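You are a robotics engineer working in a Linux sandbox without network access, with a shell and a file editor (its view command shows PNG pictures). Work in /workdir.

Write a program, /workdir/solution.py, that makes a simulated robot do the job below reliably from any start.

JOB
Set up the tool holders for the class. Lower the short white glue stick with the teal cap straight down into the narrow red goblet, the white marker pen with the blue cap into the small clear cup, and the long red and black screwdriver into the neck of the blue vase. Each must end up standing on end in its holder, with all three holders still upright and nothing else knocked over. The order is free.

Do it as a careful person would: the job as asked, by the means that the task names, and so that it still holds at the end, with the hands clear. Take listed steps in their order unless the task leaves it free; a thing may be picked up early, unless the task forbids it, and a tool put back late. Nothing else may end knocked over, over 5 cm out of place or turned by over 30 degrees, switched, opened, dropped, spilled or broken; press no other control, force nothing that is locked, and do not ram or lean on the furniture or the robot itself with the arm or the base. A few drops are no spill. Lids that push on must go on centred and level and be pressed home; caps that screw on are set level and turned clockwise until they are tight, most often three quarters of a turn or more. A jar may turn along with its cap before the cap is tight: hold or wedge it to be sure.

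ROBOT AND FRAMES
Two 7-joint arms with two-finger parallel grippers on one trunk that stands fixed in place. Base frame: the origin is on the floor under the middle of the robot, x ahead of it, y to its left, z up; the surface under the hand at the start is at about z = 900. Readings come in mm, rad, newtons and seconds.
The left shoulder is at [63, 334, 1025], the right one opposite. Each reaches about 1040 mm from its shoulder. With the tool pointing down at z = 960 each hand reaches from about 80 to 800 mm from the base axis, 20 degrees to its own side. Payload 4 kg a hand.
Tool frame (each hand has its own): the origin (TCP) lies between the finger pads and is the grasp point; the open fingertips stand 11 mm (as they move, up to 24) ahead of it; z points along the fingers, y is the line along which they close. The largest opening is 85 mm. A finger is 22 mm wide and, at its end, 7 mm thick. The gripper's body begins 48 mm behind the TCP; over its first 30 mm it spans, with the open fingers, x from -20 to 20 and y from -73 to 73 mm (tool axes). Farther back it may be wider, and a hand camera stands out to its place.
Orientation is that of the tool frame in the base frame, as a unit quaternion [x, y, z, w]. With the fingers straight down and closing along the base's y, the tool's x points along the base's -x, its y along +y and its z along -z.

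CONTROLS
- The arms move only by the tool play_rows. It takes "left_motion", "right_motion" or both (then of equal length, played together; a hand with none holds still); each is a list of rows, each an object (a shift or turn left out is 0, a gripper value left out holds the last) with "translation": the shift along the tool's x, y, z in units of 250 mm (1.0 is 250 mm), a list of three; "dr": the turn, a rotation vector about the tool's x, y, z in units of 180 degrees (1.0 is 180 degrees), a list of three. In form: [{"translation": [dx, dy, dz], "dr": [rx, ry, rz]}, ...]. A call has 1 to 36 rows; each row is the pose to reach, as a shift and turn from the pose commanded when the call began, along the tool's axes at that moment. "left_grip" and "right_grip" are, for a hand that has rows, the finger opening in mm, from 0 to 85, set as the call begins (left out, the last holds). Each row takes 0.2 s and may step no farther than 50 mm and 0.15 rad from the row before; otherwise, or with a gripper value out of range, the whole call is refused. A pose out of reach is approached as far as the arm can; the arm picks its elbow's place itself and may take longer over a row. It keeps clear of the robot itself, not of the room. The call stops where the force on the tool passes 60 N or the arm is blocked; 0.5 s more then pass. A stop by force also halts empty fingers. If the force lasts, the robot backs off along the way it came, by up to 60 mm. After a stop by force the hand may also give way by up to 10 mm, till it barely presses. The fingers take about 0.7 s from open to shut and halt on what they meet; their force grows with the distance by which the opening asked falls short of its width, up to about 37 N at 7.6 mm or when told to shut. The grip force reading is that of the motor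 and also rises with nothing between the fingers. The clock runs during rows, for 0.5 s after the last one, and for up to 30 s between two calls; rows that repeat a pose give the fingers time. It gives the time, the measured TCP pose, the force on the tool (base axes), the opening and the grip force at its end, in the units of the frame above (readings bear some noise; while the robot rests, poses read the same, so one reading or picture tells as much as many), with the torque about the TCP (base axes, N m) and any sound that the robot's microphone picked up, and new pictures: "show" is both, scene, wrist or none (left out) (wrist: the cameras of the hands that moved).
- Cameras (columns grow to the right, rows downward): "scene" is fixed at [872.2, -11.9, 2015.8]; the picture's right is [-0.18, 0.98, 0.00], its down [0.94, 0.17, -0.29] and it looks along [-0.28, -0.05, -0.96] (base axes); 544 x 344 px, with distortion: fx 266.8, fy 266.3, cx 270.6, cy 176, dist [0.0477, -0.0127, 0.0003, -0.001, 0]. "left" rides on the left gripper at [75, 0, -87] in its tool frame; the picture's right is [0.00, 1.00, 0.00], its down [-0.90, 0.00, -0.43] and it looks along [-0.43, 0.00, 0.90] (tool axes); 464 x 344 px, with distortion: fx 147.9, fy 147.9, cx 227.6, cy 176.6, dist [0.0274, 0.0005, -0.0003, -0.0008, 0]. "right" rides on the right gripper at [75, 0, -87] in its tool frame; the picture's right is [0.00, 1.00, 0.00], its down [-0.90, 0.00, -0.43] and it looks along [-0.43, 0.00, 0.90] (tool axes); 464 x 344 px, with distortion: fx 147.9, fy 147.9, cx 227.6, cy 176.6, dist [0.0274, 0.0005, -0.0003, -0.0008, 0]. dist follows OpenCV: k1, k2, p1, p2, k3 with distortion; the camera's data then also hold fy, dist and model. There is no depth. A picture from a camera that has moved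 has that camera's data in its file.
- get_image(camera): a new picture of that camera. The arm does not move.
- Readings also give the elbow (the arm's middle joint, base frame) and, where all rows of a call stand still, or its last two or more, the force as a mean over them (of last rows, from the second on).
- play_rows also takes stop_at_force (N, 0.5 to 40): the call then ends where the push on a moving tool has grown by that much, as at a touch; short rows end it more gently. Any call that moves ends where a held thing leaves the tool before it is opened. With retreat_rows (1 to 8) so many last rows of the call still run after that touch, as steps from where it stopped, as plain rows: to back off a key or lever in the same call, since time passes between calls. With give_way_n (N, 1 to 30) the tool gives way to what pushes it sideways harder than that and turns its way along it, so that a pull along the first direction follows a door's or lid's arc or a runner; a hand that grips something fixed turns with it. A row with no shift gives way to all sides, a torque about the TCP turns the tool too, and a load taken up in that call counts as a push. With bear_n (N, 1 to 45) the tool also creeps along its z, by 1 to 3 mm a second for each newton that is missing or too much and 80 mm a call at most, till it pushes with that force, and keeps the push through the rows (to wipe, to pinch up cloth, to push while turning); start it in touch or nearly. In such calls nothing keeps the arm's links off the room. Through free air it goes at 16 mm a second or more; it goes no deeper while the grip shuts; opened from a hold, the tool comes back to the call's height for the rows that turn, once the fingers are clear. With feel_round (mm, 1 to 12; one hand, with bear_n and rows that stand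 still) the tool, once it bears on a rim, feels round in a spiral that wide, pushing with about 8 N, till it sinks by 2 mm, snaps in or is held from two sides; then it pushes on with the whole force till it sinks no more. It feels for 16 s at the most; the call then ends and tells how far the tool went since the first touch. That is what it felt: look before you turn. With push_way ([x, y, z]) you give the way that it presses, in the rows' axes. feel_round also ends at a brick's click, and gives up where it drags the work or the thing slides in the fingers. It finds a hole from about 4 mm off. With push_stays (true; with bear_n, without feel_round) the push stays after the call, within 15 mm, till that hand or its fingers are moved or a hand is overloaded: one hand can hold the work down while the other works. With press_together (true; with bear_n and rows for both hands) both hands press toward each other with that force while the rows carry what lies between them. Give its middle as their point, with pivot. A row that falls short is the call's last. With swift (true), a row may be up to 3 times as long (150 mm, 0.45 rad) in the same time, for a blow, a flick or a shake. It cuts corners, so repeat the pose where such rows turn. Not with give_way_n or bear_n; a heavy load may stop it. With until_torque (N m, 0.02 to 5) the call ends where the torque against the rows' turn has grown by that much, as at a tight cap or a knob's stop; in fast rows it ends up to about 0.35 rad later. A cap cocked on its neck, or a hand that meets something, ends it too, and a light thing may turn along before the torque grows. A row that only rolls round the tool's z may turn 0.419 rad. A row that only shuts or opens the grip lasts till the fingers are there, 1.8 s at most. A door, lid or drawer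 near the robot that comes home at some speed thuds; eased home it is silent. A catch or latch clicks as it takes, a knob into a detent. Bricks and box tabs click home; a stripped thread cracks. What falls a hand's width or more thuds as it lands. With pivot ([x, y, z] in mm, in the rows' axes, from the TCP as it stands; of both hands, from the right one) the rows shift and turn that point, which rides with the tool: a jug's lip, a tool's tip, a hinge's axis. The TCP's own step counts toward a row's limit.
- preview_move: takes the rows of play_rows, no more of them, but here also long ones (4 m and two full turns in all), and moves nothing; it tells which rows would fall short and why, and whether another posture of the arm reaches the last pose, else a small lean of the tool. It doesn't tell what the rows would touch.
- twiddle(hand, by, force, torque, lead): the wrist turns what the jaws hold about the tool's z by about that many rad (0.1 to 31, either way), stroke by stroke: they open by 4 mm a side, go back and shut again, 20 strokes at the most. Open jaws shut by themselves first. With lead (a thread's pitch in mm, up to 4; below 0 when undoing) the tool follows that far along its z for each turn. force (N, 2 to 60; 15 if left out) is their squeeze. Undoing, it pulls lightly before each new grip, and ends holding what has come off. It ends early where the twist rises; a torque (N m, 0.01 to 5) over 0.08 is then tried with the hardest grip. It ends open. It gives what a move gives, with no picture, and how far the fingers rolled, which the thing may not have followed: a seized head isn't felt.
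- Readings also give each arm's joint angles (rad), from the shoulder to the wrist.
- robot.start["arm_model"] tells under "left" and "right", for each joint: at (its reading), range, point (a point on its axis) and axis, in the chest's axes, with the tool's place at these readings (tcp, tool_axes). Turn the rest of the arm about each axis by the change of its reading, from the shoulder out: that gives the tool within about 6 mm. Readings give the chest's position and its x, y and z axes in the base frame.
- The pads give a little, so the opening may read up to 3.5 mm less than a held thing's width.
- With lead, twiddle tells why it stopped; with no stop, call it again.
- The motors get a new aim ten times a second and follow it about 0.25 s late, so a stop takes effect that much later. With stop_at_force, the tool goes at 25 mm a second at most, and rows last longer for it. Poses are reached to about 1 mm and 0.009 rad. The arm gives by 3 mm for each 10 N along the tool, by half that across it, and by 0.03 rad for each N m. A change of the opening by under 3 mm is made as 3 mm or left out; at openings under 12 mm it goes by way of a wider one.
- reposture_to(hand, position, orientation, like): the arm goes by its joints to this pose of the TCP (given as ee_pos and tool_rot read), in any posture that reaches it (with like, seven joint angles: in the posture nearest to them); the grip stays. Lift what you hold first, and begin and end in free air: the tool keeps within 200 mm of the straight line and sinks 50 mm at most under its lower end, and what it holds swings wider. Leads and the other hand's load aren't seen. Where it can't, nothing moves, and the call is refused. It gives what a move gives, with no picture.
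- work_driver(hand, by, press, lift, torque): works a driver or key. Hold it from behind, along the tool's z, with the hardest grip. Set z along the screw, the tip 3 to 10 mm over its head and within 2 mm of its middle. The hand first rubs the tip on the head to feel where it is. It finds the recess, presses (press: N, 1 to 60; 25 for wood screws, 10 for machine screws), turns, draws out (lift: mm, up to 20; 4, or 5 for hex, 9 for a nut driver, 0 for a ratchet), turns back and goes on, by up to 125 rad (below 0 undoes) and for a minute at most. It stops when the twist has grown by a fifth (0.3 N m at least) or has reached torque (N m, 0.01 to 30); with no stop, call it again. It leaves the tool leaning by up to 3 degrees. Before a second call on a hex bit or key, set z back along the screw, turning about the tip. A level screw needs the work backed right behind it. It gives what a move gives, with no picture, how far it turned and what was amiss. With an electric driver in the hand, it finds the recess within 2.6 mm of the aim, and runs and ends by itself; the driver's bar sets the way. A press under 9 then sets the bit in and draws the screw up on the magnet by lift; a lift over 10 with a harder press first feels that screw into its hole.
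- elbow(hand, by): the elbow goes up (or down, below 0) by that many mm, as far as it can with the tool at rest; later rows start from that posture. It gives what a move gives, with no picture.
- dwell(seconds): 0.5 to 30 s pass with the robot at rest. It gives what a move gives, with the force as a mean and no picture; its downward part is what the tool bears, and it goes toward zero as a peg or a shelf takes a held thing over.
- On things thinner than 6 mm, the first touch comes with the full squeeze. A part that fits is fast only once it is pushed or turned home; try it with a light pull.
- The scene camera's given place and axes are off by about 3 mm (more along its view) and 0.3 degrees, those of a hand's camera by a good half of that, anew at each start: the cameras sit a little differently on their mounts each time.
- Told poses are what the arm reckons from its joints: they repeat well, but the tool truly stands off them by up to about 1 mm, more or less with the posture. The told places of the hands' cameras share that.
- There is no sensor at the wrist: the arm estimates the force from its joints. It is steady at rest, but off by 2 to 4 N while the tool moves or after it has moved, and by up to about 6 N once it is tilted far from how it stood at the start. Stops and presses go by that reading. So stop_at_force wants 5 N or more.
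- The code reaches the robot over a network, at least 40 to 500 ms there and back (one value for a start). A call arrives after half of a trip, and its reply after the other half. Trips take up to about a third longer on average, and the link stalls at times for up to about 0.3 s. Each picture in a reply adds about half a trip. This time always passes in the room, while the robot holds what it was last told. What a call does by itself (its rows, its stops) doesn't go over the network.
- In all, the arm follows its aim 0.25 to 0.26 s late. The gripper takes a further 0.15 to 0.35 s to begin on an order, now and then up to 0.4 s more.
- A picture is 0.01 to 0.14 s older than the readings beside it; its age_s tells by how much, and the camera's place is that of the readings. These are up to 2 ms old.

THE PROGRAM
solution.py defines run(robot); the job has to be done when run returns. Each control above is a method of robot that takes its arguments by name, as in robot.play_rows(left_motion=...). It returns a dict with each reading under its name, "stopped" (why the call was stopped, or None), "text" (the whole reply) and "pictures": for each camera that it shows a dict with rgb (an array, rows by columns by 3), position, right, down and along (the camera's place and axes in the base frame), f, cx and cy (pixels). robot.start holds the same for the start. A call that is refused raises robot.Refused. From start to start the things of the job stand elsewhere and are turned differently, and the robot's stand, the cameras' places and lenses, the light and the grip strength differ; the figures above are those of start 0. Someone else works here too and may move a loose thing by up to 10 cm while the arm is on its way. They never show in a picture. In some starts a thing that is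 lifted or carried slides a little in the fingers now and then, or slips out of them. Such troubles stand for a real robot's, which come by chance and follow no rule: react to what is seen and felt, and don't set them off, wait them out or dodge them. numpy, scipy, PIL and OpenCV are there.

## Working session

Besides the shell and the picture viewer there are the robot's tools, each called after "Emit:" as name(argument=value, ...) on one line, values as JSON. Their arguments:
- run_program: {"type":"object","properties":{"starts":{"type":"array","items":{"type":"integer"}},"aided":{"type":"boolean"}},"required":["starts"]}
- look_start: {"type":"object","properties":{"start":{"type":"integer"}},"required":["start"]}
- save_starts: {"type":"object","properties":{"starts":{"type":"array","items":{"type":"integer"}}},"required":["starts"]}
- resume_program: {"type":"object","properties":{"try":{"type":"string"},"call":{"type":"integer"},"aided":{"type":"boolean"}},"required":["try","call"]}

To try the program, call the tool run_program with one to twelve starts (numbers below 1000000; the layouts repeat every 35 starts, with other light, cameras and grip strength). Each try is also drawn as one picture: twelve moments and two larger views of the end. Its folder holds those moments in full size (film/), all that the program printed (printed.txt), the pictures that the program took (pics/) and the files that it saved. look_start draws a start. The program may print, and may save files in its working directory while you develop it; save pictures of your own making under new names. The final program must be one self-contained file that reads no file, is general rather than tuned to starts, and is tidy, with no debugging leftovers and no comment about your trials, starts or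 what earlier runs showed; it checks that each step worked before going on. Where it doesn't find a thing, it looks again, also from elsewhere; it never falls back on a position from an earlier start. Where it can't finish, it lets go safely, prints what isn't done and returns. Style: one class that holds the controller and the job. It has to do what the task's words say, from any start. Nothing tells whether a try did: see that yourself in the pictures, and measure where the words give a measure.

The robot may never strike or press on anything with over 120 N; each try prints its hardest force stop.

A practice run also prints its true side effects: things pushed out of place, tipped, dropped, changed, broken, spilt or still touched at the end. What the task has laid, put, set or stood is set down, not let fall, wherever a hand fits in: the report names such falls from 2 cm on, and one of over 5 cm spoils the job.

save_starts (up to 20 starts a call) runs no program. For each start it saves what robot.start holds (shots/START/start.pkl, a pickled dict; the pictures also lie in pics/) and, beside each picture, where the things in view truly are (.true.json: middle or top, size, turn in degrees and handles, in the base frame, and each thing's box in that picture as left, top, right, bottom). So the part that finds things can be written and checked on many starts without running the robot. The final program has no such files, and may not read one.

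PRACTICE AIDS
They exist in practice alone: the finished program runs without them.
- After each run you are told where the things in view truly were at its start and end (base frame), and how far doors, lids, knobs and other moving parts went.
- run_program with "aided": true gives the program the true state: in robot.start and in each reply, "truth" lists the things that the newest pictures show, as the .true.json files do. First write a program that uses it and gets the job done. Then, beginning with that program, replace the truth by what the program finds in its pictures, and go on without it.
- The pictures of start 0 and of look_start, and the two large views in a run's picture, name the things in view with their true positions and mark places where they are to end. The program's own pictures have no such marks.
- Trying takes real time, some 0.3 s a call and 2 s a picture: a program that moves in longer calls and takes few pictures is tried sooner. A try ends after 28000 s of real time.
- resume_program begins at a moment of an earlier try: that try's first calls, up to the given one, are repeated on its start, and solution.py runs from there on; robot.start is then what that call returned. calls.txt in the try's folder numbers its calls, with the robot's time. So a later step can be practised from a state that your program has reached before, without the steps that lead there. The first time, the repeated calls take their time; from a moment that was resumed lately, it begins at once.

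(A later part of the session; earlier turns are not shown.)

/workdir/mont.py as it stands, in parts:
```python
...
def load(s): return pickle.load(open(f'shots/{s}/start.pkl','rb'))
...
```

View /workdir/view/a.png

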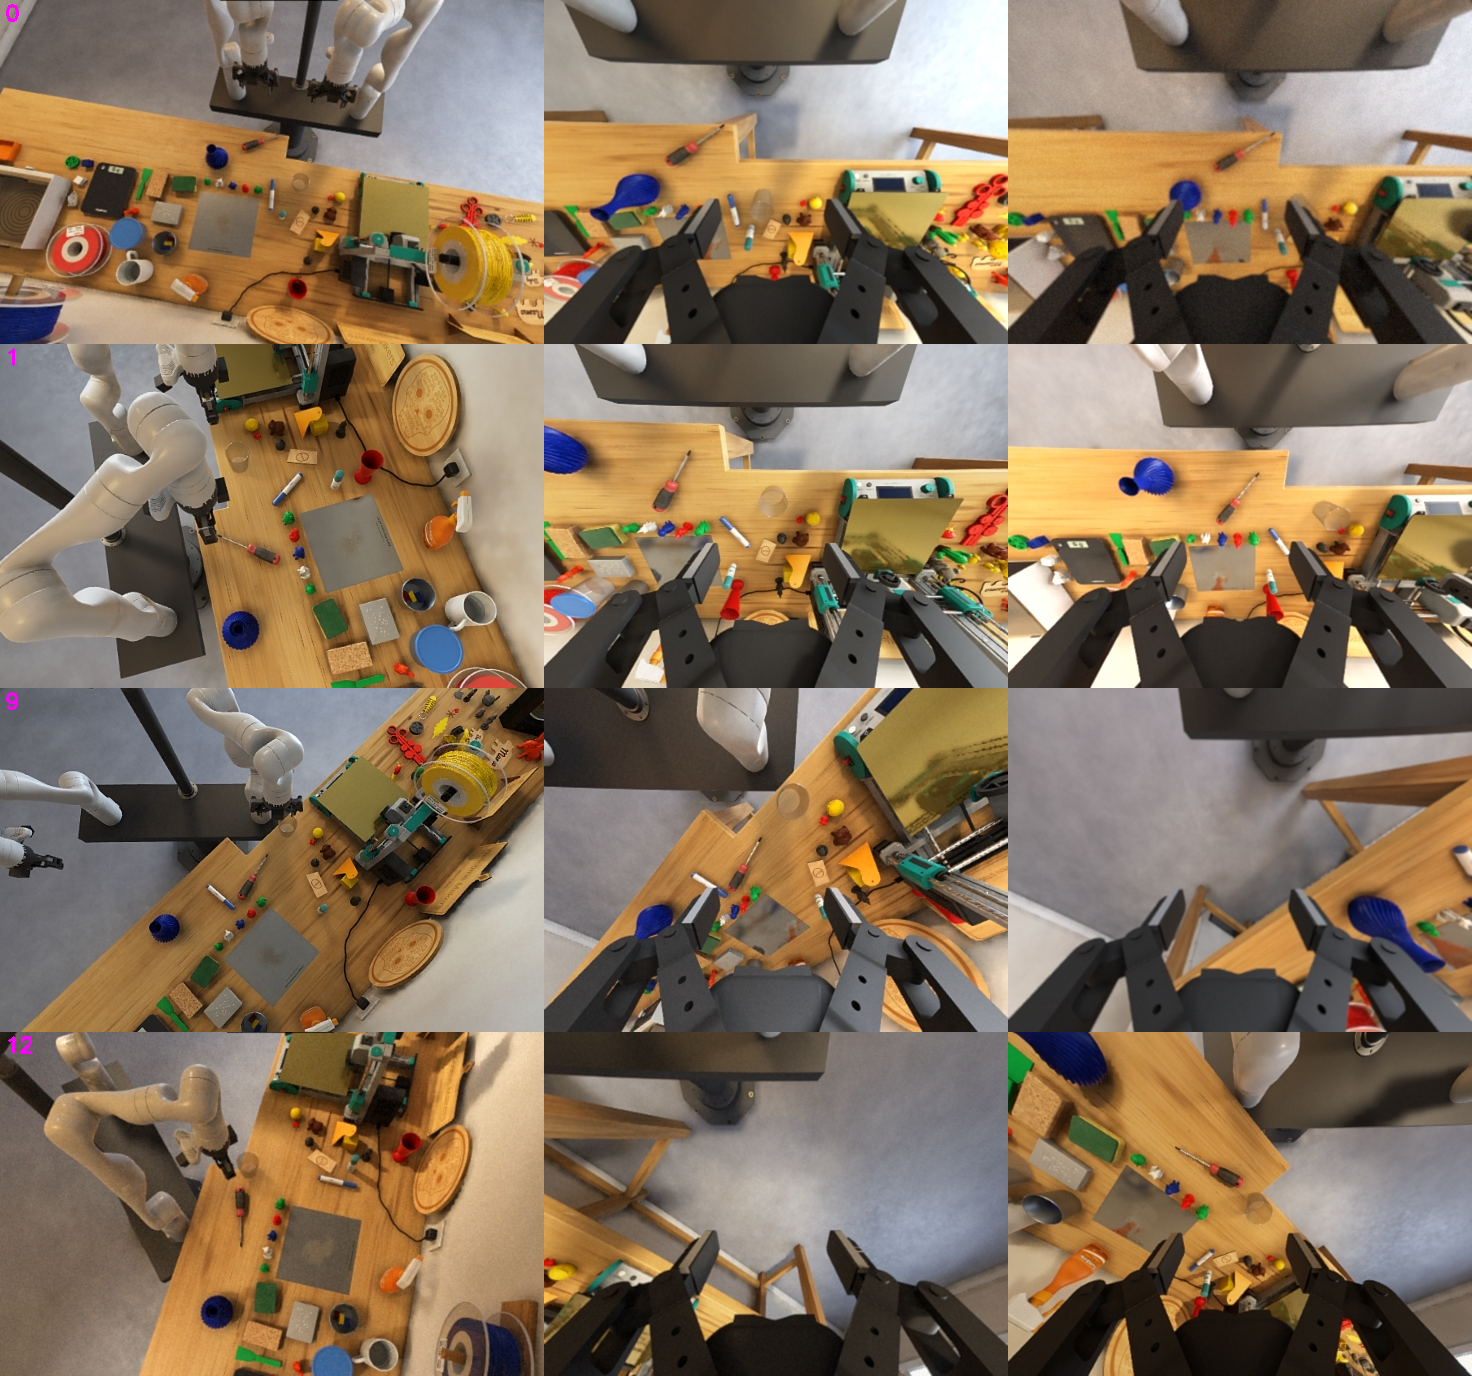

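View /workdir/view/b.png

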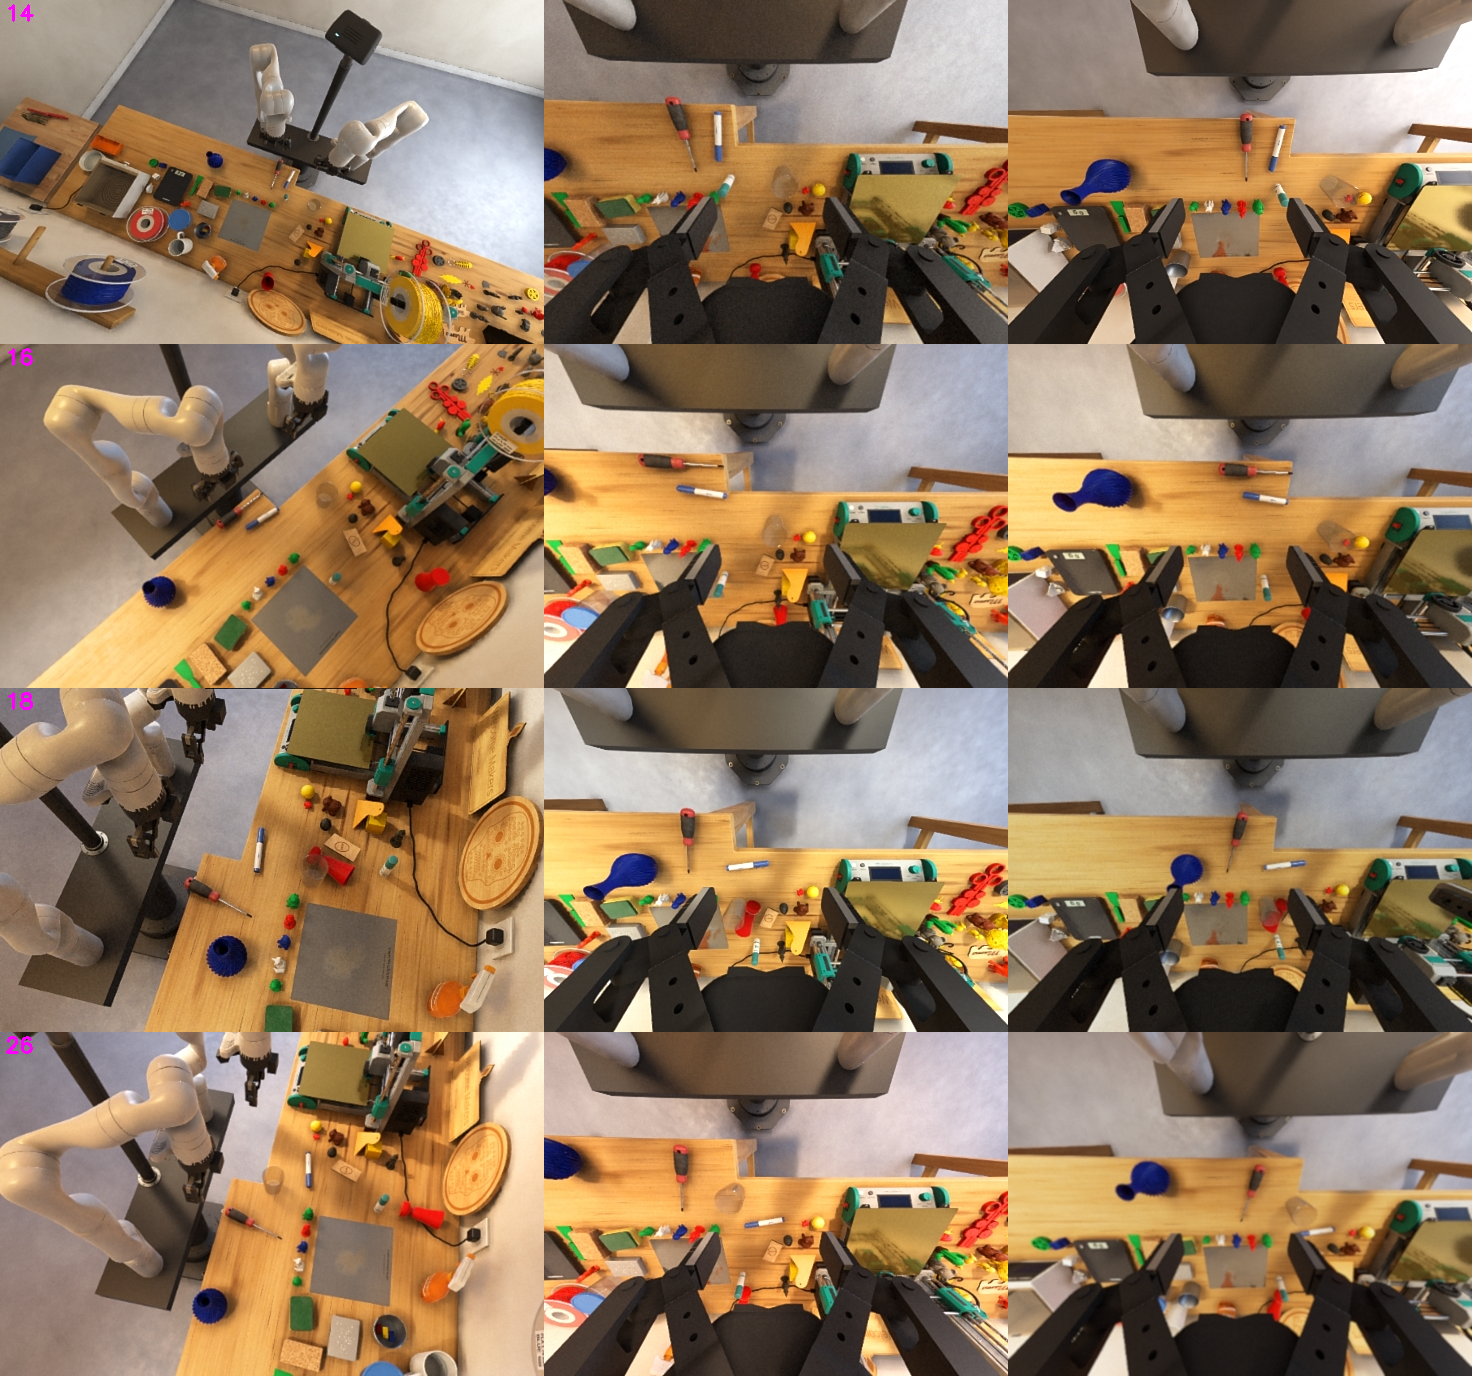

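View /workdir/view/c.png

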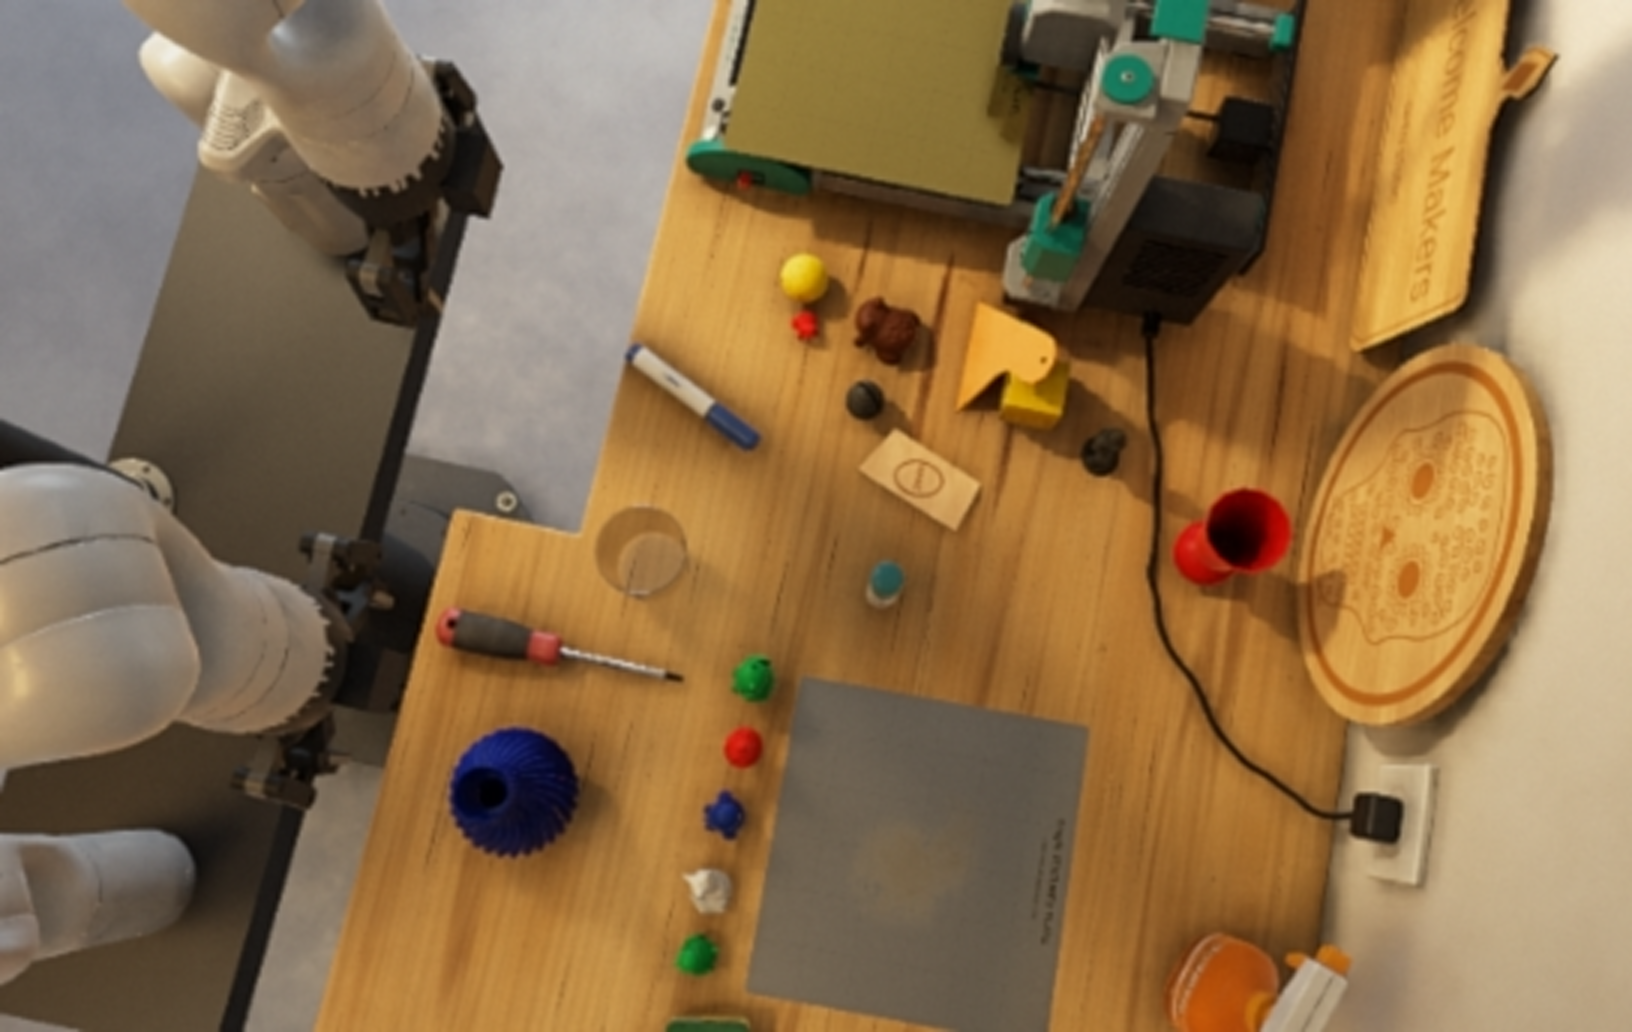

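Emit:
look_start(start=9)

```text
time: 0.0
left_ee_pos: [248.6, 386.8, 1245.1]
left_tool_rot: [0.0, 1.0, 0.0, 0.0]
left_ft_force: [0.0, 0.0, 0.0]
left_torque: [0.0, 0.0, 0.0]
left_width: 85.1
left_grip_force: 0.0
left_joint angles: [-1.203, -0.276, -0.529, 1.391, -0.15, 1.986, -2.513]
left_elbow: [12.1, 222.1, 1428.9]
right_ee_pos: [374.0, -335.7, 1129.2]
right_tool_rot: [0.002, 1.0, 0.001, 0.0]
right_ft_force: [0.0, 0.0, 0.0]
right_torque: [0.0, 0.0, 0.0]
right_width: 85.1
right_grip_force: 0.0
right_joint angles: [2.007, -0.7, 1.077, 1.618, 0.628, 1.843, 2.283]
right_elbow: [180.0, -567.9, 1349.9]
chest position: [-0.1, -0.0, 1024.9]
chest axes: [[1.0, 0.0, 0.0], [0.0, 1.0, 0.0], [0.0, 0.0, 1.0]]
pictures: runs/003_start9/pics/000_scene.png, runs/003_start9/pics/000_right.png, runs/003_start9/pics/000_left.png
```

```bash
cd /workdir && cat > lst2.py <<'E'
import json,pickle,collections
import numpy as np
def things(s):
    T={}
    for c in('scene','left','right'):
        for t in json.load(open(f'shots/{s}/pics/000_{c}.true.json'))['things']:
            T[t['name']]=t
    return T
job=['marker pen','rinsing cup','glue stick','faceted goblet','cross screwdriver','fluted vase']
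if __name__=='__main__':
  T0=things(0)
  for s in range(35):
    T=things(s)
    n=[k for k in T if k in T0 and k not in job]
    A=np.array([T[k]['centre'][:2] for k in n]);B=np.array([T0[k]['centre'][:2] for k in n])
    a=A-A.mean(0);b=B-B.mean(0)
    th=np.arctan2((a[:,0]*b[:,1]-a[:,1]*b[:,0]).sum(),(a*b).sum())
    R=np.array([[np.cos(th),-np.sin(th)],[np.sin(th),np.cos(th)]]);t=B.mean(0)-R@A.mean(0)
    print(s,'yaw %.0f'%np.degrees(th),t.round(),'res %.1f'%np.abs(A@R.T+t-B).max(),[ (k.split()[1][:4],(R@T[k]['centre'][:2]+t).round().astype(int).tolist()) for k in job])
E
python3 lst2.py
```

```text
0 yaw 0 [0. 0.] res 0.0 [('pen', [627, -38]), ('cup', [568, 67]), ('stic', [711, 17]), ('gobl', [963, 110]), ('scre', [389, -120]), ('vase', [520, -298])]
1 yaw -0 [100.  50.] res 0.0 [('pen', [641, -2]), ('cup', [516, 121]), ('stic', [790, -28]), ('gobl', [884, -20]), ('scre', [478, -156]), ('vase', [407, -380])]
2 yaw 0 [50.  0.] res 0.0 [('pen', [630, -4]), ('cup', [491, 63]), ('stic', [788, 50]), ('gobl', [984, -88]), ('scre', [430, -119]), ('vase', [486, -509])]
3 yaw 0 [50.  0.] res 0.0 [('pen', [778, -19]), ('cup', [441, -45]), ('stic', [788, 89]), ('gobl', [909, 11]), ('scre', [460, -110]), ('vase', [426, -223])]
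4 yaw -0 [  0. -50.] res 0.0 [('pen', [534, 3]), ('cup', [488, 122]), ('stic', [814, 99]), ('gobl', [853, 1]), ('scre', [418, -98]), ('vase', [432, -292])]
5 yaw 0 [50.  0.] res 0.0 [('pen', [571, 45]), ('cup', [490, 109]), ('stic', [771, -62]), ('gobl', [884, -16]), ('scre', [429, -240]), ('vase', [533, -448])]
6 yaw 0 [50.  0.] res 0.0 [('pen', [550, 14]), ('cup', [581, 121]), ('stic', [805, 50]), ('gobl', [822, -24]), ('scre', [479, -90]), ('vase', [538, -419])]
7 yaw 0 [50.  0.] res 0.0 [('pen', [676, -39]), ('cup', [493, 182]), ('stic', [636, 23]), ('gobl', [957, 147]), ('scre', [451, -90]), ('vase', [474, -390])]
8 yaw 0 [50. 50.] res 0.0 [('pen', [488, 43]), ('cup', [502, 162]), ('stic', [798, 102]), ('gobl', [868, -18]), ('scre', [477, -157]), ('vase', [454, -352])]
9 yaw -45 [50. -1.] res 0.5 [('pen', [498, -194]), ('cup', [490, 171]), ('stic', [797, 33]), ('gobl', [1011, 301]), ('scre', [529, -49]), ('vase', [444, -405])]
10 yaw -45 [100. 250.] res 0.5 [('pen', [531, -204]), ('cup', [469, -46]), ('stic', [805, -17]), ('gobl', [889, 18]), ('scre', [371, -202]), ('vase', [505, -477])]
11 yaw 0 [50.  0.] res 0.0 [('pen', [636, 25]), ('cup', [498, 31]), ('stic', [714, -58]), ('gobl', [941, 176]), ('scre', [460, -225]), ('vase', [512, -479])]
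12 yaw 45 [  0. -49.] res 0.8 [('pen', [787, 29]), ('cup', [481, -5]), ('stic', [822, 93]), ('gobl', [979, 182]), ('scre', [500, -175]), ('vase', [519, -489])]
13 yaw 0 [0. 0.] res 0.0 [('pen', [643, 9]), ('cup', [508, 106]), ('stic', [743, -45]), ('gobl', [883, 19]), ('scre', [460, -110]), ('vase', [403, -207])]
14 yaw 0 [50.  0.] res 0.0 [('pen', [424, -57]), ('cup', [539, 129]), ('stic', [552, -38]), ('gobl', [994, 22]), ('scre', [428, -144]), ('vase', [491, -533])]
15 yaw 0 [0. 0.] res 0.0 [('pen', [637, -20]), ('cup', [501, 54]), ('stic', [602, 68]), ('gobl', [967, 49]), ('scre', [411, -104]), ('vase', [445, -414])]
16 yaw 0 [50.  0.] res 0.0 [('pen', [439, -78]), ('cup', [542, 129]), ('stic', [761, -58]), ('gobl', [972, 160]), ('scre', [363, -109]), ('vase', [405, -490])]
17 yaw 0 [50.  0.] res 0.0 [('pen', [473, 134]), ('cup', [511, -9]), ('stic', [919, -137]), ('gobl', [834, 47]), ('scre', [447, -283]), ('vase', [466, -516])]
18 yaw 0 [0. 0.] res 0.0 [('pen', [493, 31]), ('cup', [653, -17]), ('stic', [845, 45]), ('gobl', [693, 22]), ('scre', [423, -137]), ('vase', [490, -283])]
19 yaw 0 [50.  0.] res 0.0 [('pen', [619, -4]), ('cup', [493, -17]), ('stic', [936, -133]), ('gobl', [892, 44]), ('scre', [469, -146]), ('vase', [492, -236])]
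20 yaw -0 [100.  50.] res 0.0 [('pen', [709, 26]), ('cup', [496, 100]), ('stic', [718, -44]), ('gobl', [972, 113]), ('scre', [412, -158]), ('vase', [457, -340])]
21 yaw 0 [50.  0.] res 0.0 [('pen', [791, 9]), ('cup', [519, 5]), ('stic', [815, 72]), ('gobl', [966, -98]), ('scre', [434, -145]), ('vase', [452, -492])]
22 yaw 0 [ 50. -50.] res 0.0 [('pen', [516, 123]), ('cup', [515, -24]), ('stic', [707, -7]), ('gobl', [964, 81]), ('scre', [460, -110]), ('vase', [457, -226])]
23 yaw -0 [50. 50.] res 0.0 [('pen', [535, -29]), ('cup', [501, 84]), ('stic', [789, 28]), ('gobl', [971, 18]), ('scre', [495, -203]), ('vase', [465, -371])]
24 yaw -45 [ 50. -50.] res 0.7 [('pen', [655, -14]), ('cup', [504, 101]), ('stic', [859, 4]), ('gobl', [992, 5]), ('scre', [425, -153]), ('vase', [389, -287])]
25 yaw 0 [ 50. -50.] res 0.0 [('pen', [703, -35]), ('cup', [498, 124]), ('stic', [842, 7]), ('gobl', [966, 45]), ('scre', [458, -143]), ('vase', [489, -441])]
26 yaw 0 [50.  0.] res 0.0 [('pen', [590, 69]), ('cup', [485, -18]), ('stic', [839, -26]), ('gobl', [968, -27]), ('scre', [453, -167]), ('vase', [390, -447])]
27 yaw -45 [ 0. -0.] res 0.7 [('pen', [425, -133]), ('cup', [499, 124]), ('stic', [725, 17]), ('gobl', [945, 185]), ('scre', [432, -48]), ('vase', [459, -526])]
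28 yaw 0 [0. 0.] res 0.0 [('pen', [512, 65]), ('cup', [482, 179]), ('stic', [642, 3]), ('gobl', [987, 57]), ('scre', [414, -105]), ('vase', [458, -323])]
29 yaw -0 [  0. -50.] res 0.0 [('pen', [644, 9]), ('cup', [521, 142]), ('stic', [787, 94]), ('gobl', [863, 23]), ('scre', [425, -87]), ('vase', [420, -391])]
30 yaw -0 [ 50. -50.] res 0.9 [('pen', [525, 4]), ('cup', [502, 161]), ('stic', [787, 130]), ('gobl', [972, 84]), ('scre', [413, -137]), ('vase', [479, -409])]
31 yaw 0 [ 50. -50.] res 0.0 [('pen', [575, -11]), ('cup', [512, 110]), ('stic', [807, 123]), ('gobl', [969, 128]), ('scre', [395, -101]), ('vase', [428, -382])]
32 yaw -0 [100.  50.] res 0.0 [('pen', [629, 4]), ('cup', [509, 99]), ('stic', [795, -7]), ('gobl', [913, -9]), ('scre', [429, -152]), ('vase', [411, -505])]
33 yaw 0 [50.  0.] res 0.0 [('pen', [521, -22]), ('cup', [670, -6]), ('stic', [829, 24]), ('gobl', [965, 176]), ('scre', [385, -235]), ('vase', [514, -452])]
34 yaw 0 [50. 50.] res 0.0 [('pen', [649, -8]), ('cup', [507, 81]), ('stic', [785, 1]), ('gobl', [862, 34]), ('scre', [435, -157]), ('vase', [471, -341])]
```

```bash
cd /workdir && cat > lib.py <<'E'
import numpy as np, cv2, pickle, json
from scipy.spatial.transform import Rotation as Rot
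UP=np.array([0,0,1.])
def unit(v):
    v=np.asarray(v,float); return v/np.linalg.norm(v,axis=-1,keepdims=True)
class Arm:
    def __init__(s,m,chest):
        s.at=np.array(m['at']); s.lo,s.hi=np.array(m['range']).T
        s.pt=np.array(m['point'])+chest; s.ax=unit(m['axis'])
        s.tcp=np.array(m['tcp'])+chest; s.R0=Rot.from_matrix(np.array(m['tool_axes']).T).as_matrix()
        s.K=np.array([np.cross(np.eye(3),a) for a in s.ax]); s.K2=s.K@s.K
    def fk(s,q):
        q=np.atleast_2d(q); n=len(q); d=q-s.at
        R=np.tile(np.eye(3),(n,1,1)); t=np.zeros((n,3)); P=[];A=[]
        for j in range(7):
            P.append(R@s.pt[j]+t); A.append(R@s.ax[j])
            Rj=np.eye(3)+np.sin(d[:,j,None,None])*s.K[j]+(1-np.cos(d[:,j,None,None]))*s.K2[j]
            R=R@Rj; t=P[-1]-R@s.pt[j]
        return R@s.tcp+t,R@s.R0,np.stack(P,1),np.stack(A,1)
    def ik(s,p,R,q,it=60,margin=0.08):
        q=np.atleast_2d(q).astype(float).copy()
        for _ in range(it):
            p1,R1,P,A=s.fk(q)
            e=np.hstack([(p-p1)/300,Rot.from_matrix(R@R1.transpose(0,2,1)).as_rotvec()])
            J=np.concatenate([np.cross(A,p1[:,None]-P)/300,A],2)
            dq=(J@np.linalg.solve(J.transpose(0,2,1)@J+0.003*np.eye(6),e[...,None]))[...,0]
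            dq*=np.minimum(1,0.4/(np.abs(dq).max(1,keepdims=True)+1e-9))
            q=np.clip(q+dq,s.lo+margin,s.hi-margin)
        return q,np.linalg.norm(e,axis=1)
def tool(az,pitch,roll=0):
    """az: heading of the fingers, pitch: below level, roll 0: camera up."""
    az,pitch,roll=np.radians([az,pitch,roll])
    z=np.array([np.cos(az)*np.cos(pitch),np.sin(az)*np.cos(pitch),-np.sin(pitch)])
    x=np.array([np.cos(az)*np.sin(pitch),np.sin(az)*np.sin(pitch),np.cos(pitch)])
    return np.stack([x,np.cross(z,x),z],1)@Rot.from_rotvec([0,0,roll]).as_matrix()
def proj(c,P):
    d=np.asarray(P,float)-c['position']
    z=d@c['along']; x=d@c['right']/z; y=d@c['down']/z
    k1,k2,p1,p2,k3=c['dist']; r=x*x+y*y; g=1+r*(k1+r*(k2+r*k3))
    return np.stack([c['cx']+c['f']*(x*g+2*p1*x*y+p2*(r+2*x*x)),c['cy']+c['fy']*(y*g+p1*(r+2*y*y)+2*p2*x*y)],-1)
def things(s):
    T={}
    for c in('scene','left','right'):
        for t in json.load(open(f'/workdir/shots/{s%35}/pics/000_{c}.true.json'))['things']:
            T[t['name']]=t
    return T
E
cat > solution.py <<'E'
import sys,time; sys.path.insert(0,'/workdir')
from lib import *
def run(robot):
    st=robot.start; T={t['name']:t for t in st['truth']}
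    print(st['truth'])
    arms={h:Arm(st['arm_model'][h],np.array(st['chest position'])) for h in('left','right')}
    pics=[]; rng=np.random.default_rng(0)
    state={'r':st}
    def go(h,p,R):
        a=arms[h]; q0=np.array(state['r'][h+'_joint angles'])
        q,e=a.ik(np.array(p,float),R,q0+rng.normal(size=(60,7))*np.linspace(0,1.5,60)[:,None])
        el=a.fk(q)[2][:,3,2]
        c=np.linalg.norm(q-q0,axis=1)+100*(e>2e-3)+(el<1200)*5
        i=c.argmin()
        if e[i]>2e-3: print('no ik',p); return
        t=time.time()
        try: r=robot.reposture_to(hand=h,position=list(map(float,p)),orientation=Rot.from_matrix(R).as_quat().tolist(),like=q[i].tolist())
        except robot.Refused as x: print('refused',x); return
        print('from',q0.round(2),'want',q[i].round(2),'got',np.round(r[h+'_joint angles'],2),'t',r['time'],r['stopped'],'err',np.round(r[h+'_ee_pos']-np.array(p),1),'fk',(a.fk(r[h+'_joint angles'])[0][0]-r[h+'_ee_pos']).round(1),'F',r[h+'_ft_force'],round(time.time()-t,1))
        state['r']=r
        r=robot.get_image(camera=h); pics.append(r['pictures'][h])
        return r
    def look(h,target,az,pitch,dist,roll=0):
        R=tool(az,pitch,roll); return go(h,np.array(target)-R[:,2]*dist-R[:,0]*30,R)
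    r=look('right',T['fluted vase']['centre'],0,80,160); print(r['text'],r.keys())
    print(state['r']['text'])
    look('right',T['fluted vase']['centre'],-60,35,130)
    look('right',T['fluted vase']['centre'],-90,25,110)
    look('right',T['cross screwdriver']['centre'],32,90,90)
    look('right',T['marker pen']['centre'],96,90,110)
    go('right',[350,-300,1250],tool(0,90))
    look('left',T['rinsing cup']['centre'],-30,80,130)
    look('left',T['rinsing cup']['centre'],-30,40,110)
    look('left',T['glue stick']['centre'],-30,40,70)
    look('left',T['faceted goblet']['centre'],-15,35,120)
    look('left',np.array(T['faceted goblet']['centre'])+[0,0,70],-15,20,40)
    pickle.dump(pics,open('pics.pkl','wb'))
E
```

```text
(no output)
```

Emit:
run_program(starts=[0], aided=true)

```text
start 0: the program ran to its end; ended at 46 s after 19 calls; force stops 0; side effects: bead cup tipped; bead cup was pushed out of place; picture: runs/004_start0/film.png
truly, at the start (base frame, mm): marker pen middle [627.0, -38.0, 909.0], turned -174.0 degrees; rinsing cup middle [568.0, 67.0, 943.0], turned -47.0 degrees; glue stick middle [711.0, 17.0, 948.0], turned 161.0 degrees; faceted goblet middle [963.0, 110.0, 961.0], turned 125.0 degrees; cross screwdriver middle [389.0, -120.0, 915.0], turned 122.0 degrees; fluted vase middle [520.0, -298.0, 977.0], turned -177.0 degrees; gnome figurine middle [622.0, -155.0, 937.0], turned -105.0 degrees; large printer power switch middle [520.0, 317.0, 926.0], slid to 0.0 (shut 0.0, open 9.0); owl figurine middle [618.0, -101.0, 930.0], turned -80.0 degrees; small toad figurine middle [597.0, 206.0, 909.0], turned 26.0 degrees; cracked printed ball middle [588.0, 245.0, 917.0], turned 109.0 degrees; penguin figurine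 middle [619.0, -211.0, 927.0], turned -70.0 degrees; fox figurine middle [617.0, -271.0, 925.0], turned -100.0 degrees; cracked beehive figurine middle [660.0, 150.0, 922.0], turned 52.0 degrees
truly, at the end (base frame, mm): marker pen middle [627.0, -38.0, 909.0], turned -174.0 degrees; rinsing cup middle [664.0, 107.0, 937.0], turned 172.0 degrees; glue stick middle [782.0, 42.0, 913.0], turned 97.0 degrees; faceted goblet middle [963.0, 110.0, 961.0], turned 125.0 degrees; cross screwdriver middle [389.0, -120.0, 915.0], turned 122.0 degrees; fluted vase middle [520.0, -298.0, 977.0], turned -177.0 degrees; large printer cord middle [972.0, 26.0, 917.0]; engraved round board middle [1074.0, 97.0, 1041.0], turned -90.0 degrees; plastic squeegee middle [770.0, 211.0, 946.0], turned -90.0 degrees; plywood tile middle [718.0, 95.0, 902.0], turned -90.0 degrees; cracked beehive figurine middle [657.0, 154.0, 922.0], turned 54.0 degrees; large printer plug middle [1092.0, -110.0, 1028.0], turned -90.0 degrees; small toad figurine middle [597.0, 206.0, 909.0], turned 26.0 degrees; large printer middle [712.0, 447.0, 1166.0], turned -90.0 degrees; print head middle [755.0, 450.0, 1054.0], slid to 0.0 (shut -110.0, open 115.0); small spray bottle trigger middle [1030.0, -221.0, 1080.0], turned to -0.0 degrees (shut 0.0, open 20.0)
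truly, parts that move: large printer power switch slides from 0 (shut) to 9 (open) mm: 0 at the start, 0 to 0 on the way, 0 at the end; print head slides from -110 (shut) to 115 (open) mm: 0 at the start, 0 to 0 on the way, 0 at the end; small spray bottle trigger turns from 0 (shut) to 20 (open) degrees: -0 at the start, -0 to -0 on the way, -0 at the end
3 None err [-0.1 -0.4 -0.4] fk [ 0.1 -0.2 -0.2] F [0.4, 0.9, -0.8] 5.5
taken dict_keys(['stopped', 'text', 'taken', 'truth', 'pictures'])
time: 8.3
left_ee_pos: [363.4, 97.2, 1245.0]
left_tool_rot: [0.0, 1.0, 0.0, 0.0]
left_ft_force: [0.9, 0.2, 1.8]
left_torque: [0.03, 0.15, 0.04]
left_width: 85.1
left_grip_force: 0.0
left_joint angles: [0.648, 0.22, -0.005, 0.963, 0.002, 1.96, 2.489]
left_elbow: [135.9, 279.0, 1434.8]
right_ee_pos: [462.6, -298.4, 1129.0]
right_tool_rot: [0.996, 0.002, 0.086, 0.002]
right_ft_force: [0.4, 0.9, -0.8]
right_torque: [-0.18, 0.13, -0.04]
right_width: 85.1
right_grip_force: 0.1
right_joint angles: [0.34, 0.084, 0.281, 1.522, -0.009, 1.368, -0.058]
right_elbow: [96.1, -322.9, 1443.9]
chest position: [-0.1, 0.1, 1024.9]
chest axes: [[1.0, 0.0, 0.0], [0.0, 1.0, 0.0], [0.0, 0.0, 1.0]]
refused it found no way there; nothing moved
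from [ 0.34  0.08  0.28  1.52 -0.01  1.37 -0.06] want [ 1.14  1.12  1.    1.1   0.19  1.7  -1.89] got [ 1.13  1.12  0.99  1.09  0.2   1.71 -1.9 ] t 14.6 None err [0.  0.6 0.1] fk [-0.1 -0.4 -0.4] F [2.0, -0.6, -2.2] 4.0
refused it found no way there; nothing moved
from [ 1.13  1.12  0.99  1.09  0.2   1.71 -1.9 ] want [ 0.46  0.84  0.11  0.66 -0.08  1.65  1.28] got [ 0.46  0.85  0.09  0.64 -0.06  1.66  1.27] t 24.7 None err [0.3 0.1 0.1] fk [-0.3  0.5  0.9] F [0.5, -1.0, -0.6] 6.9
from [ 0.46  0.85  0.09  0.64 -0.06  1.66  1.27] want [ 0.3  -0.01  0.2   1.21  0.    1.94 -0.1 ] got [ 0.35 -0.02  0.25  1.22  0.    1.94 -0.1 ] t 29.5 None err [ 0.  -0.1  0. ] fk [-0.7 -0.1  0.2] F [0.7, 1.9, -1.9] 3.2
from [ 0.65  0.22 -0.    0.96  0.    1.96  2.49] want [ 0.88  0.41  0.64  1.35 -0.29  1.29  0.29] got [ 0.84  0.4   0.58  1.35 -0.26  1.28  0.27] t 36.9 None err [-0.2  0.  -0.1] fk [0.4 0.6 0.6] F [-1.4, -0.3, 1.2] 4.8
refused it found no way there; nothing moved
from [ 0.84  0.4   0.58  1.35 -0.26  1.28  0.27] want [ 0.21  0.51 -0.25  1.89 -0.07 -0.1   0.22] got [ 0.21  0.5  -0.26  1.88 -0.07 -0.1   0.22] t 41.9 None err [-0.7  0.2 -0.4] fk [-0.2 -0.1  0.9] F [0.8, 1.2, 1.8] 4.1
from [ 0.21  0.5  -0.26  1.88 -0.07 -0.1   0.22] want [ 0.2   0.75 -0.04  1.33 -0.12  0.11  0.16] got [ 0.2   0.74 -0.04  1.33 -0.12  0.11  0.16] t 44.2 None err [ 0.4  0.8 -0.3] fk [-0.   0.4  1.3] F [0.7, 0.0, -0.1] 2.4
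from [ 0.2   0.74 -0.04  1.33 -0.12  0.11  0.16] want [ 0.16  0.89 -0.12  1.25 -0.05 -0.22  0.15] got [ 0.16  0.89 -0.13  1.25 -0.08 -0.21  0.18] t 46.0 None err [ 0.1  0.3 -0.3] fk [0.3 0.3 0.8] F [0.6, 0.4, -1.1] 1.2
```

```bash
cd /workdir && ls runs/004_start0 runs/004_start0/* | head -60; cat runs/004_start0/calls.txt | cut -c1-200 | head -5; cat > grid.py <<'E'
import pickle,sys,cv2,numpy as np
def grid(ims,path,cols=3,scale=1,labels=None):
    H=max(i.shape[0] for i in ims);W=max(i.shape[1] for i in ims)
    rows=(len(ims)+cols-1)//cols
    out=np.zeros((int(rows*H*scale),int(cols*W*scale),3),np.uint8)
    for k,im in enumerate(ims):
        if im.ndim==2: im=np.dstack([im]*3)
        im=cv2.resize(np.clip(im,0,255).astype(np.uint8),(int(im.shape[1]*scale),int(im.shape[0]*scale)),interpolation=cv2.INTER_CUBIC if scale>=1 else cv2.INTER_AREA)
        cv2.putText(im,str(labels[k] if labels else k),(3,14),0,0.5,(255,0,255),1)
        y=int(k//cols*H*scale);x=int(k%cols*W*scale)
        out[y:y+im.shape[0],x:x+im.shape[1]]=im
    cv2.imwrite(path,out[:,:,::-1])
if __name__=='__main__':
    P=pickle.load(open(sys.argv[1],'rb'))
    grid([p['rgb'] for p in P],'view/a.png',3,1.1)
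E
python3 grid.py $(find runs/004_start0 -name pics.pkl)
```

```text
runs/004_start0/calls.txt
runs/004_start0/film.png
runs/004_start0/pics.pkl
runs/004_start0/printed.txt
runs/004_start0/solution.py

runs/004_start0:
calls.txt
film
film.png
pics
pics.pkl
printed.txt
solution.py

runs/004_start0/film:
00_0s.png
01_8s.png
02_8s.png
03_15s.png
04_15s.png
05_25s.png
06_25s.png
07_37s.png
08_37s.png
09_42s.png
10_42s.png
11_46s.png

runs/004_start0/pics:
000_left.json
000_left.png
000_right.json
000_right.png
000_scene.json
000_scene.png
003_right.json
003_right.png
007_right.json
007_right.png
011_right.json
011_right.png
013_right.json
013_right.png
016_left.json
016_left.png
019_left.json
019_left.png
022_left.json
022_left.png
024_left.json
024_left.png
1 8.3 s reposture_to
2 8.4 s get_image
3 14.6 s reposture_to
4 14.6 s get_image
5 24.7 s reposture_to
```

View /workdir/view/a.png

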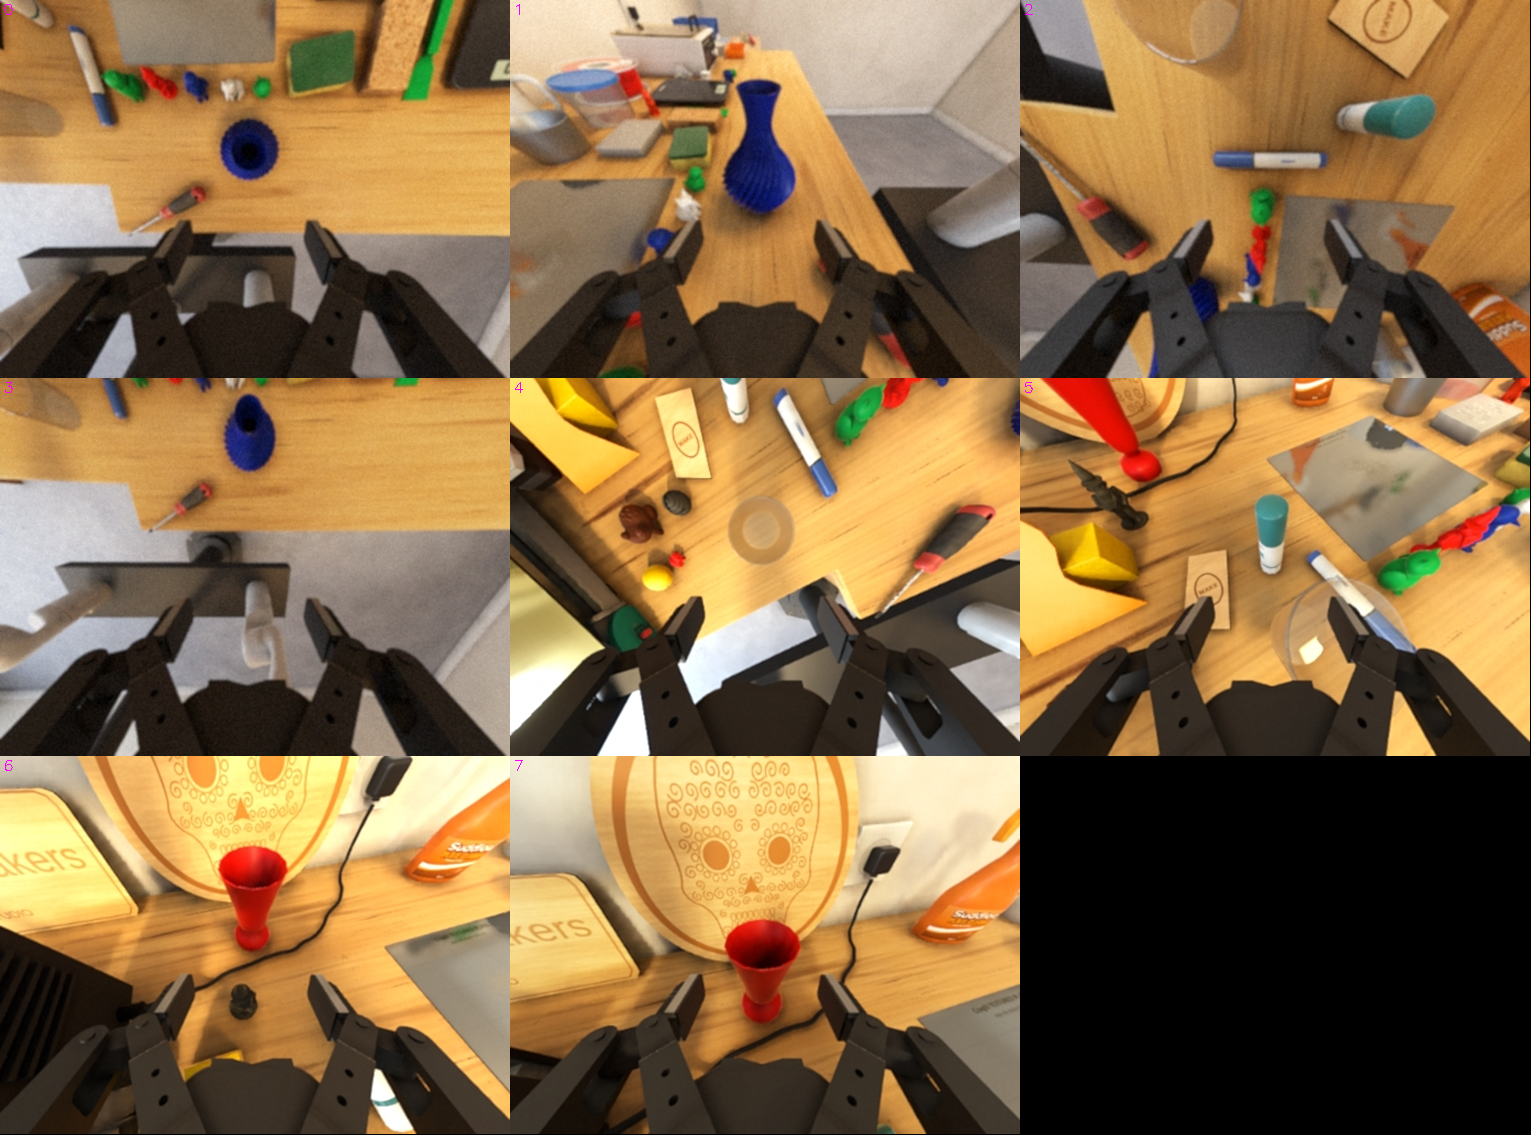

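View /workdir/runs/004_start0/film.png

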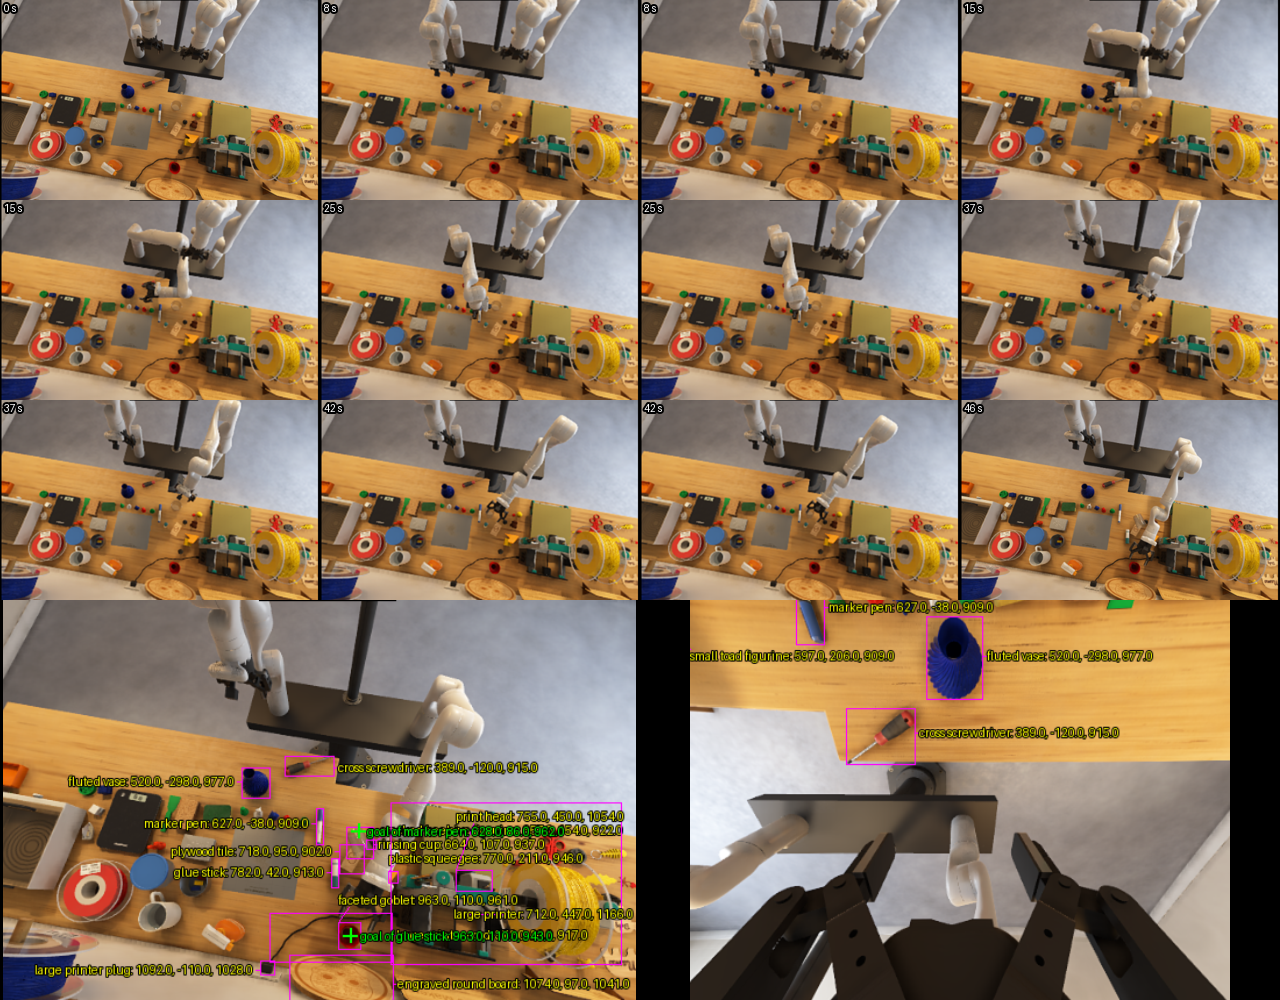

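```bash
cd /workdir && cat > prof.py <<'E'
from lib import *
from grid import grid
P=pickle.load(open('runs/004_start0/pics.pkl','rb')); T=things(0)
def ov(c,base,ax,prof,half):
    base=np.array(base,float);ax=unit(ax);L=prof[-1][0]
    u=unit(np.cross(ax,c['position']-base));v=np.cross(ax,u)
    m=proj(c,base+ax*L/2); S=250/half
    M=np.array([[S,0,250-S*m[0]],[0,S,250-S*m[1]]])
    im=cv2.warpAffine(c['rgb'],M,(500,500),flags=cv2.INTER_CUBIC)
    a=np.linspace(0,2*np.pi,60)
    for s,r in prof:
        q=proj(c,base+ax*s+r*(np.outer(np.cos(a),u)+np.outer(np.sin(a),v)))*S+M[:,2]
        for p in q: cv2.circle(im,tuple(int(round(x)) for x in p),0,(0,255,0),-1)
    return im
d=lambda y:np.array([np.cos(np.radians(y)),np.sin(np.radians(y)),0])
ims=[ov(P[1],[520,-298,900],UP,[(0,30),(15,42),(38,49),(60,43),(80,28),(100,18),(120,16),(154,23)],70),
ov(P[6],[963,110,900],UP,[(0,22),(10,22),(28,13),(60,20),(95,26),(122,32.5)],55),
ov(P[7],[963,110,900],UP,[(0,22),(10,22),(28,13),(60,20),(95,26),(122,32.5)],55),
ov(P[2],np.array([627,-38,909])-67.5*d(-174),d(-174),[(0,7),(8,9),(88,9),(135,9)],60),
ov(P[5],[711,17,900],UP,[(0,12.3),(55,12.3),(97,12.3)],45),
ov(P[4],[568,67,900],UP,[(0,26),(85,35.5)],45)]
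grid(ims,'view/a.png')
E
python3 prof.py
```

```text
(no output)
```

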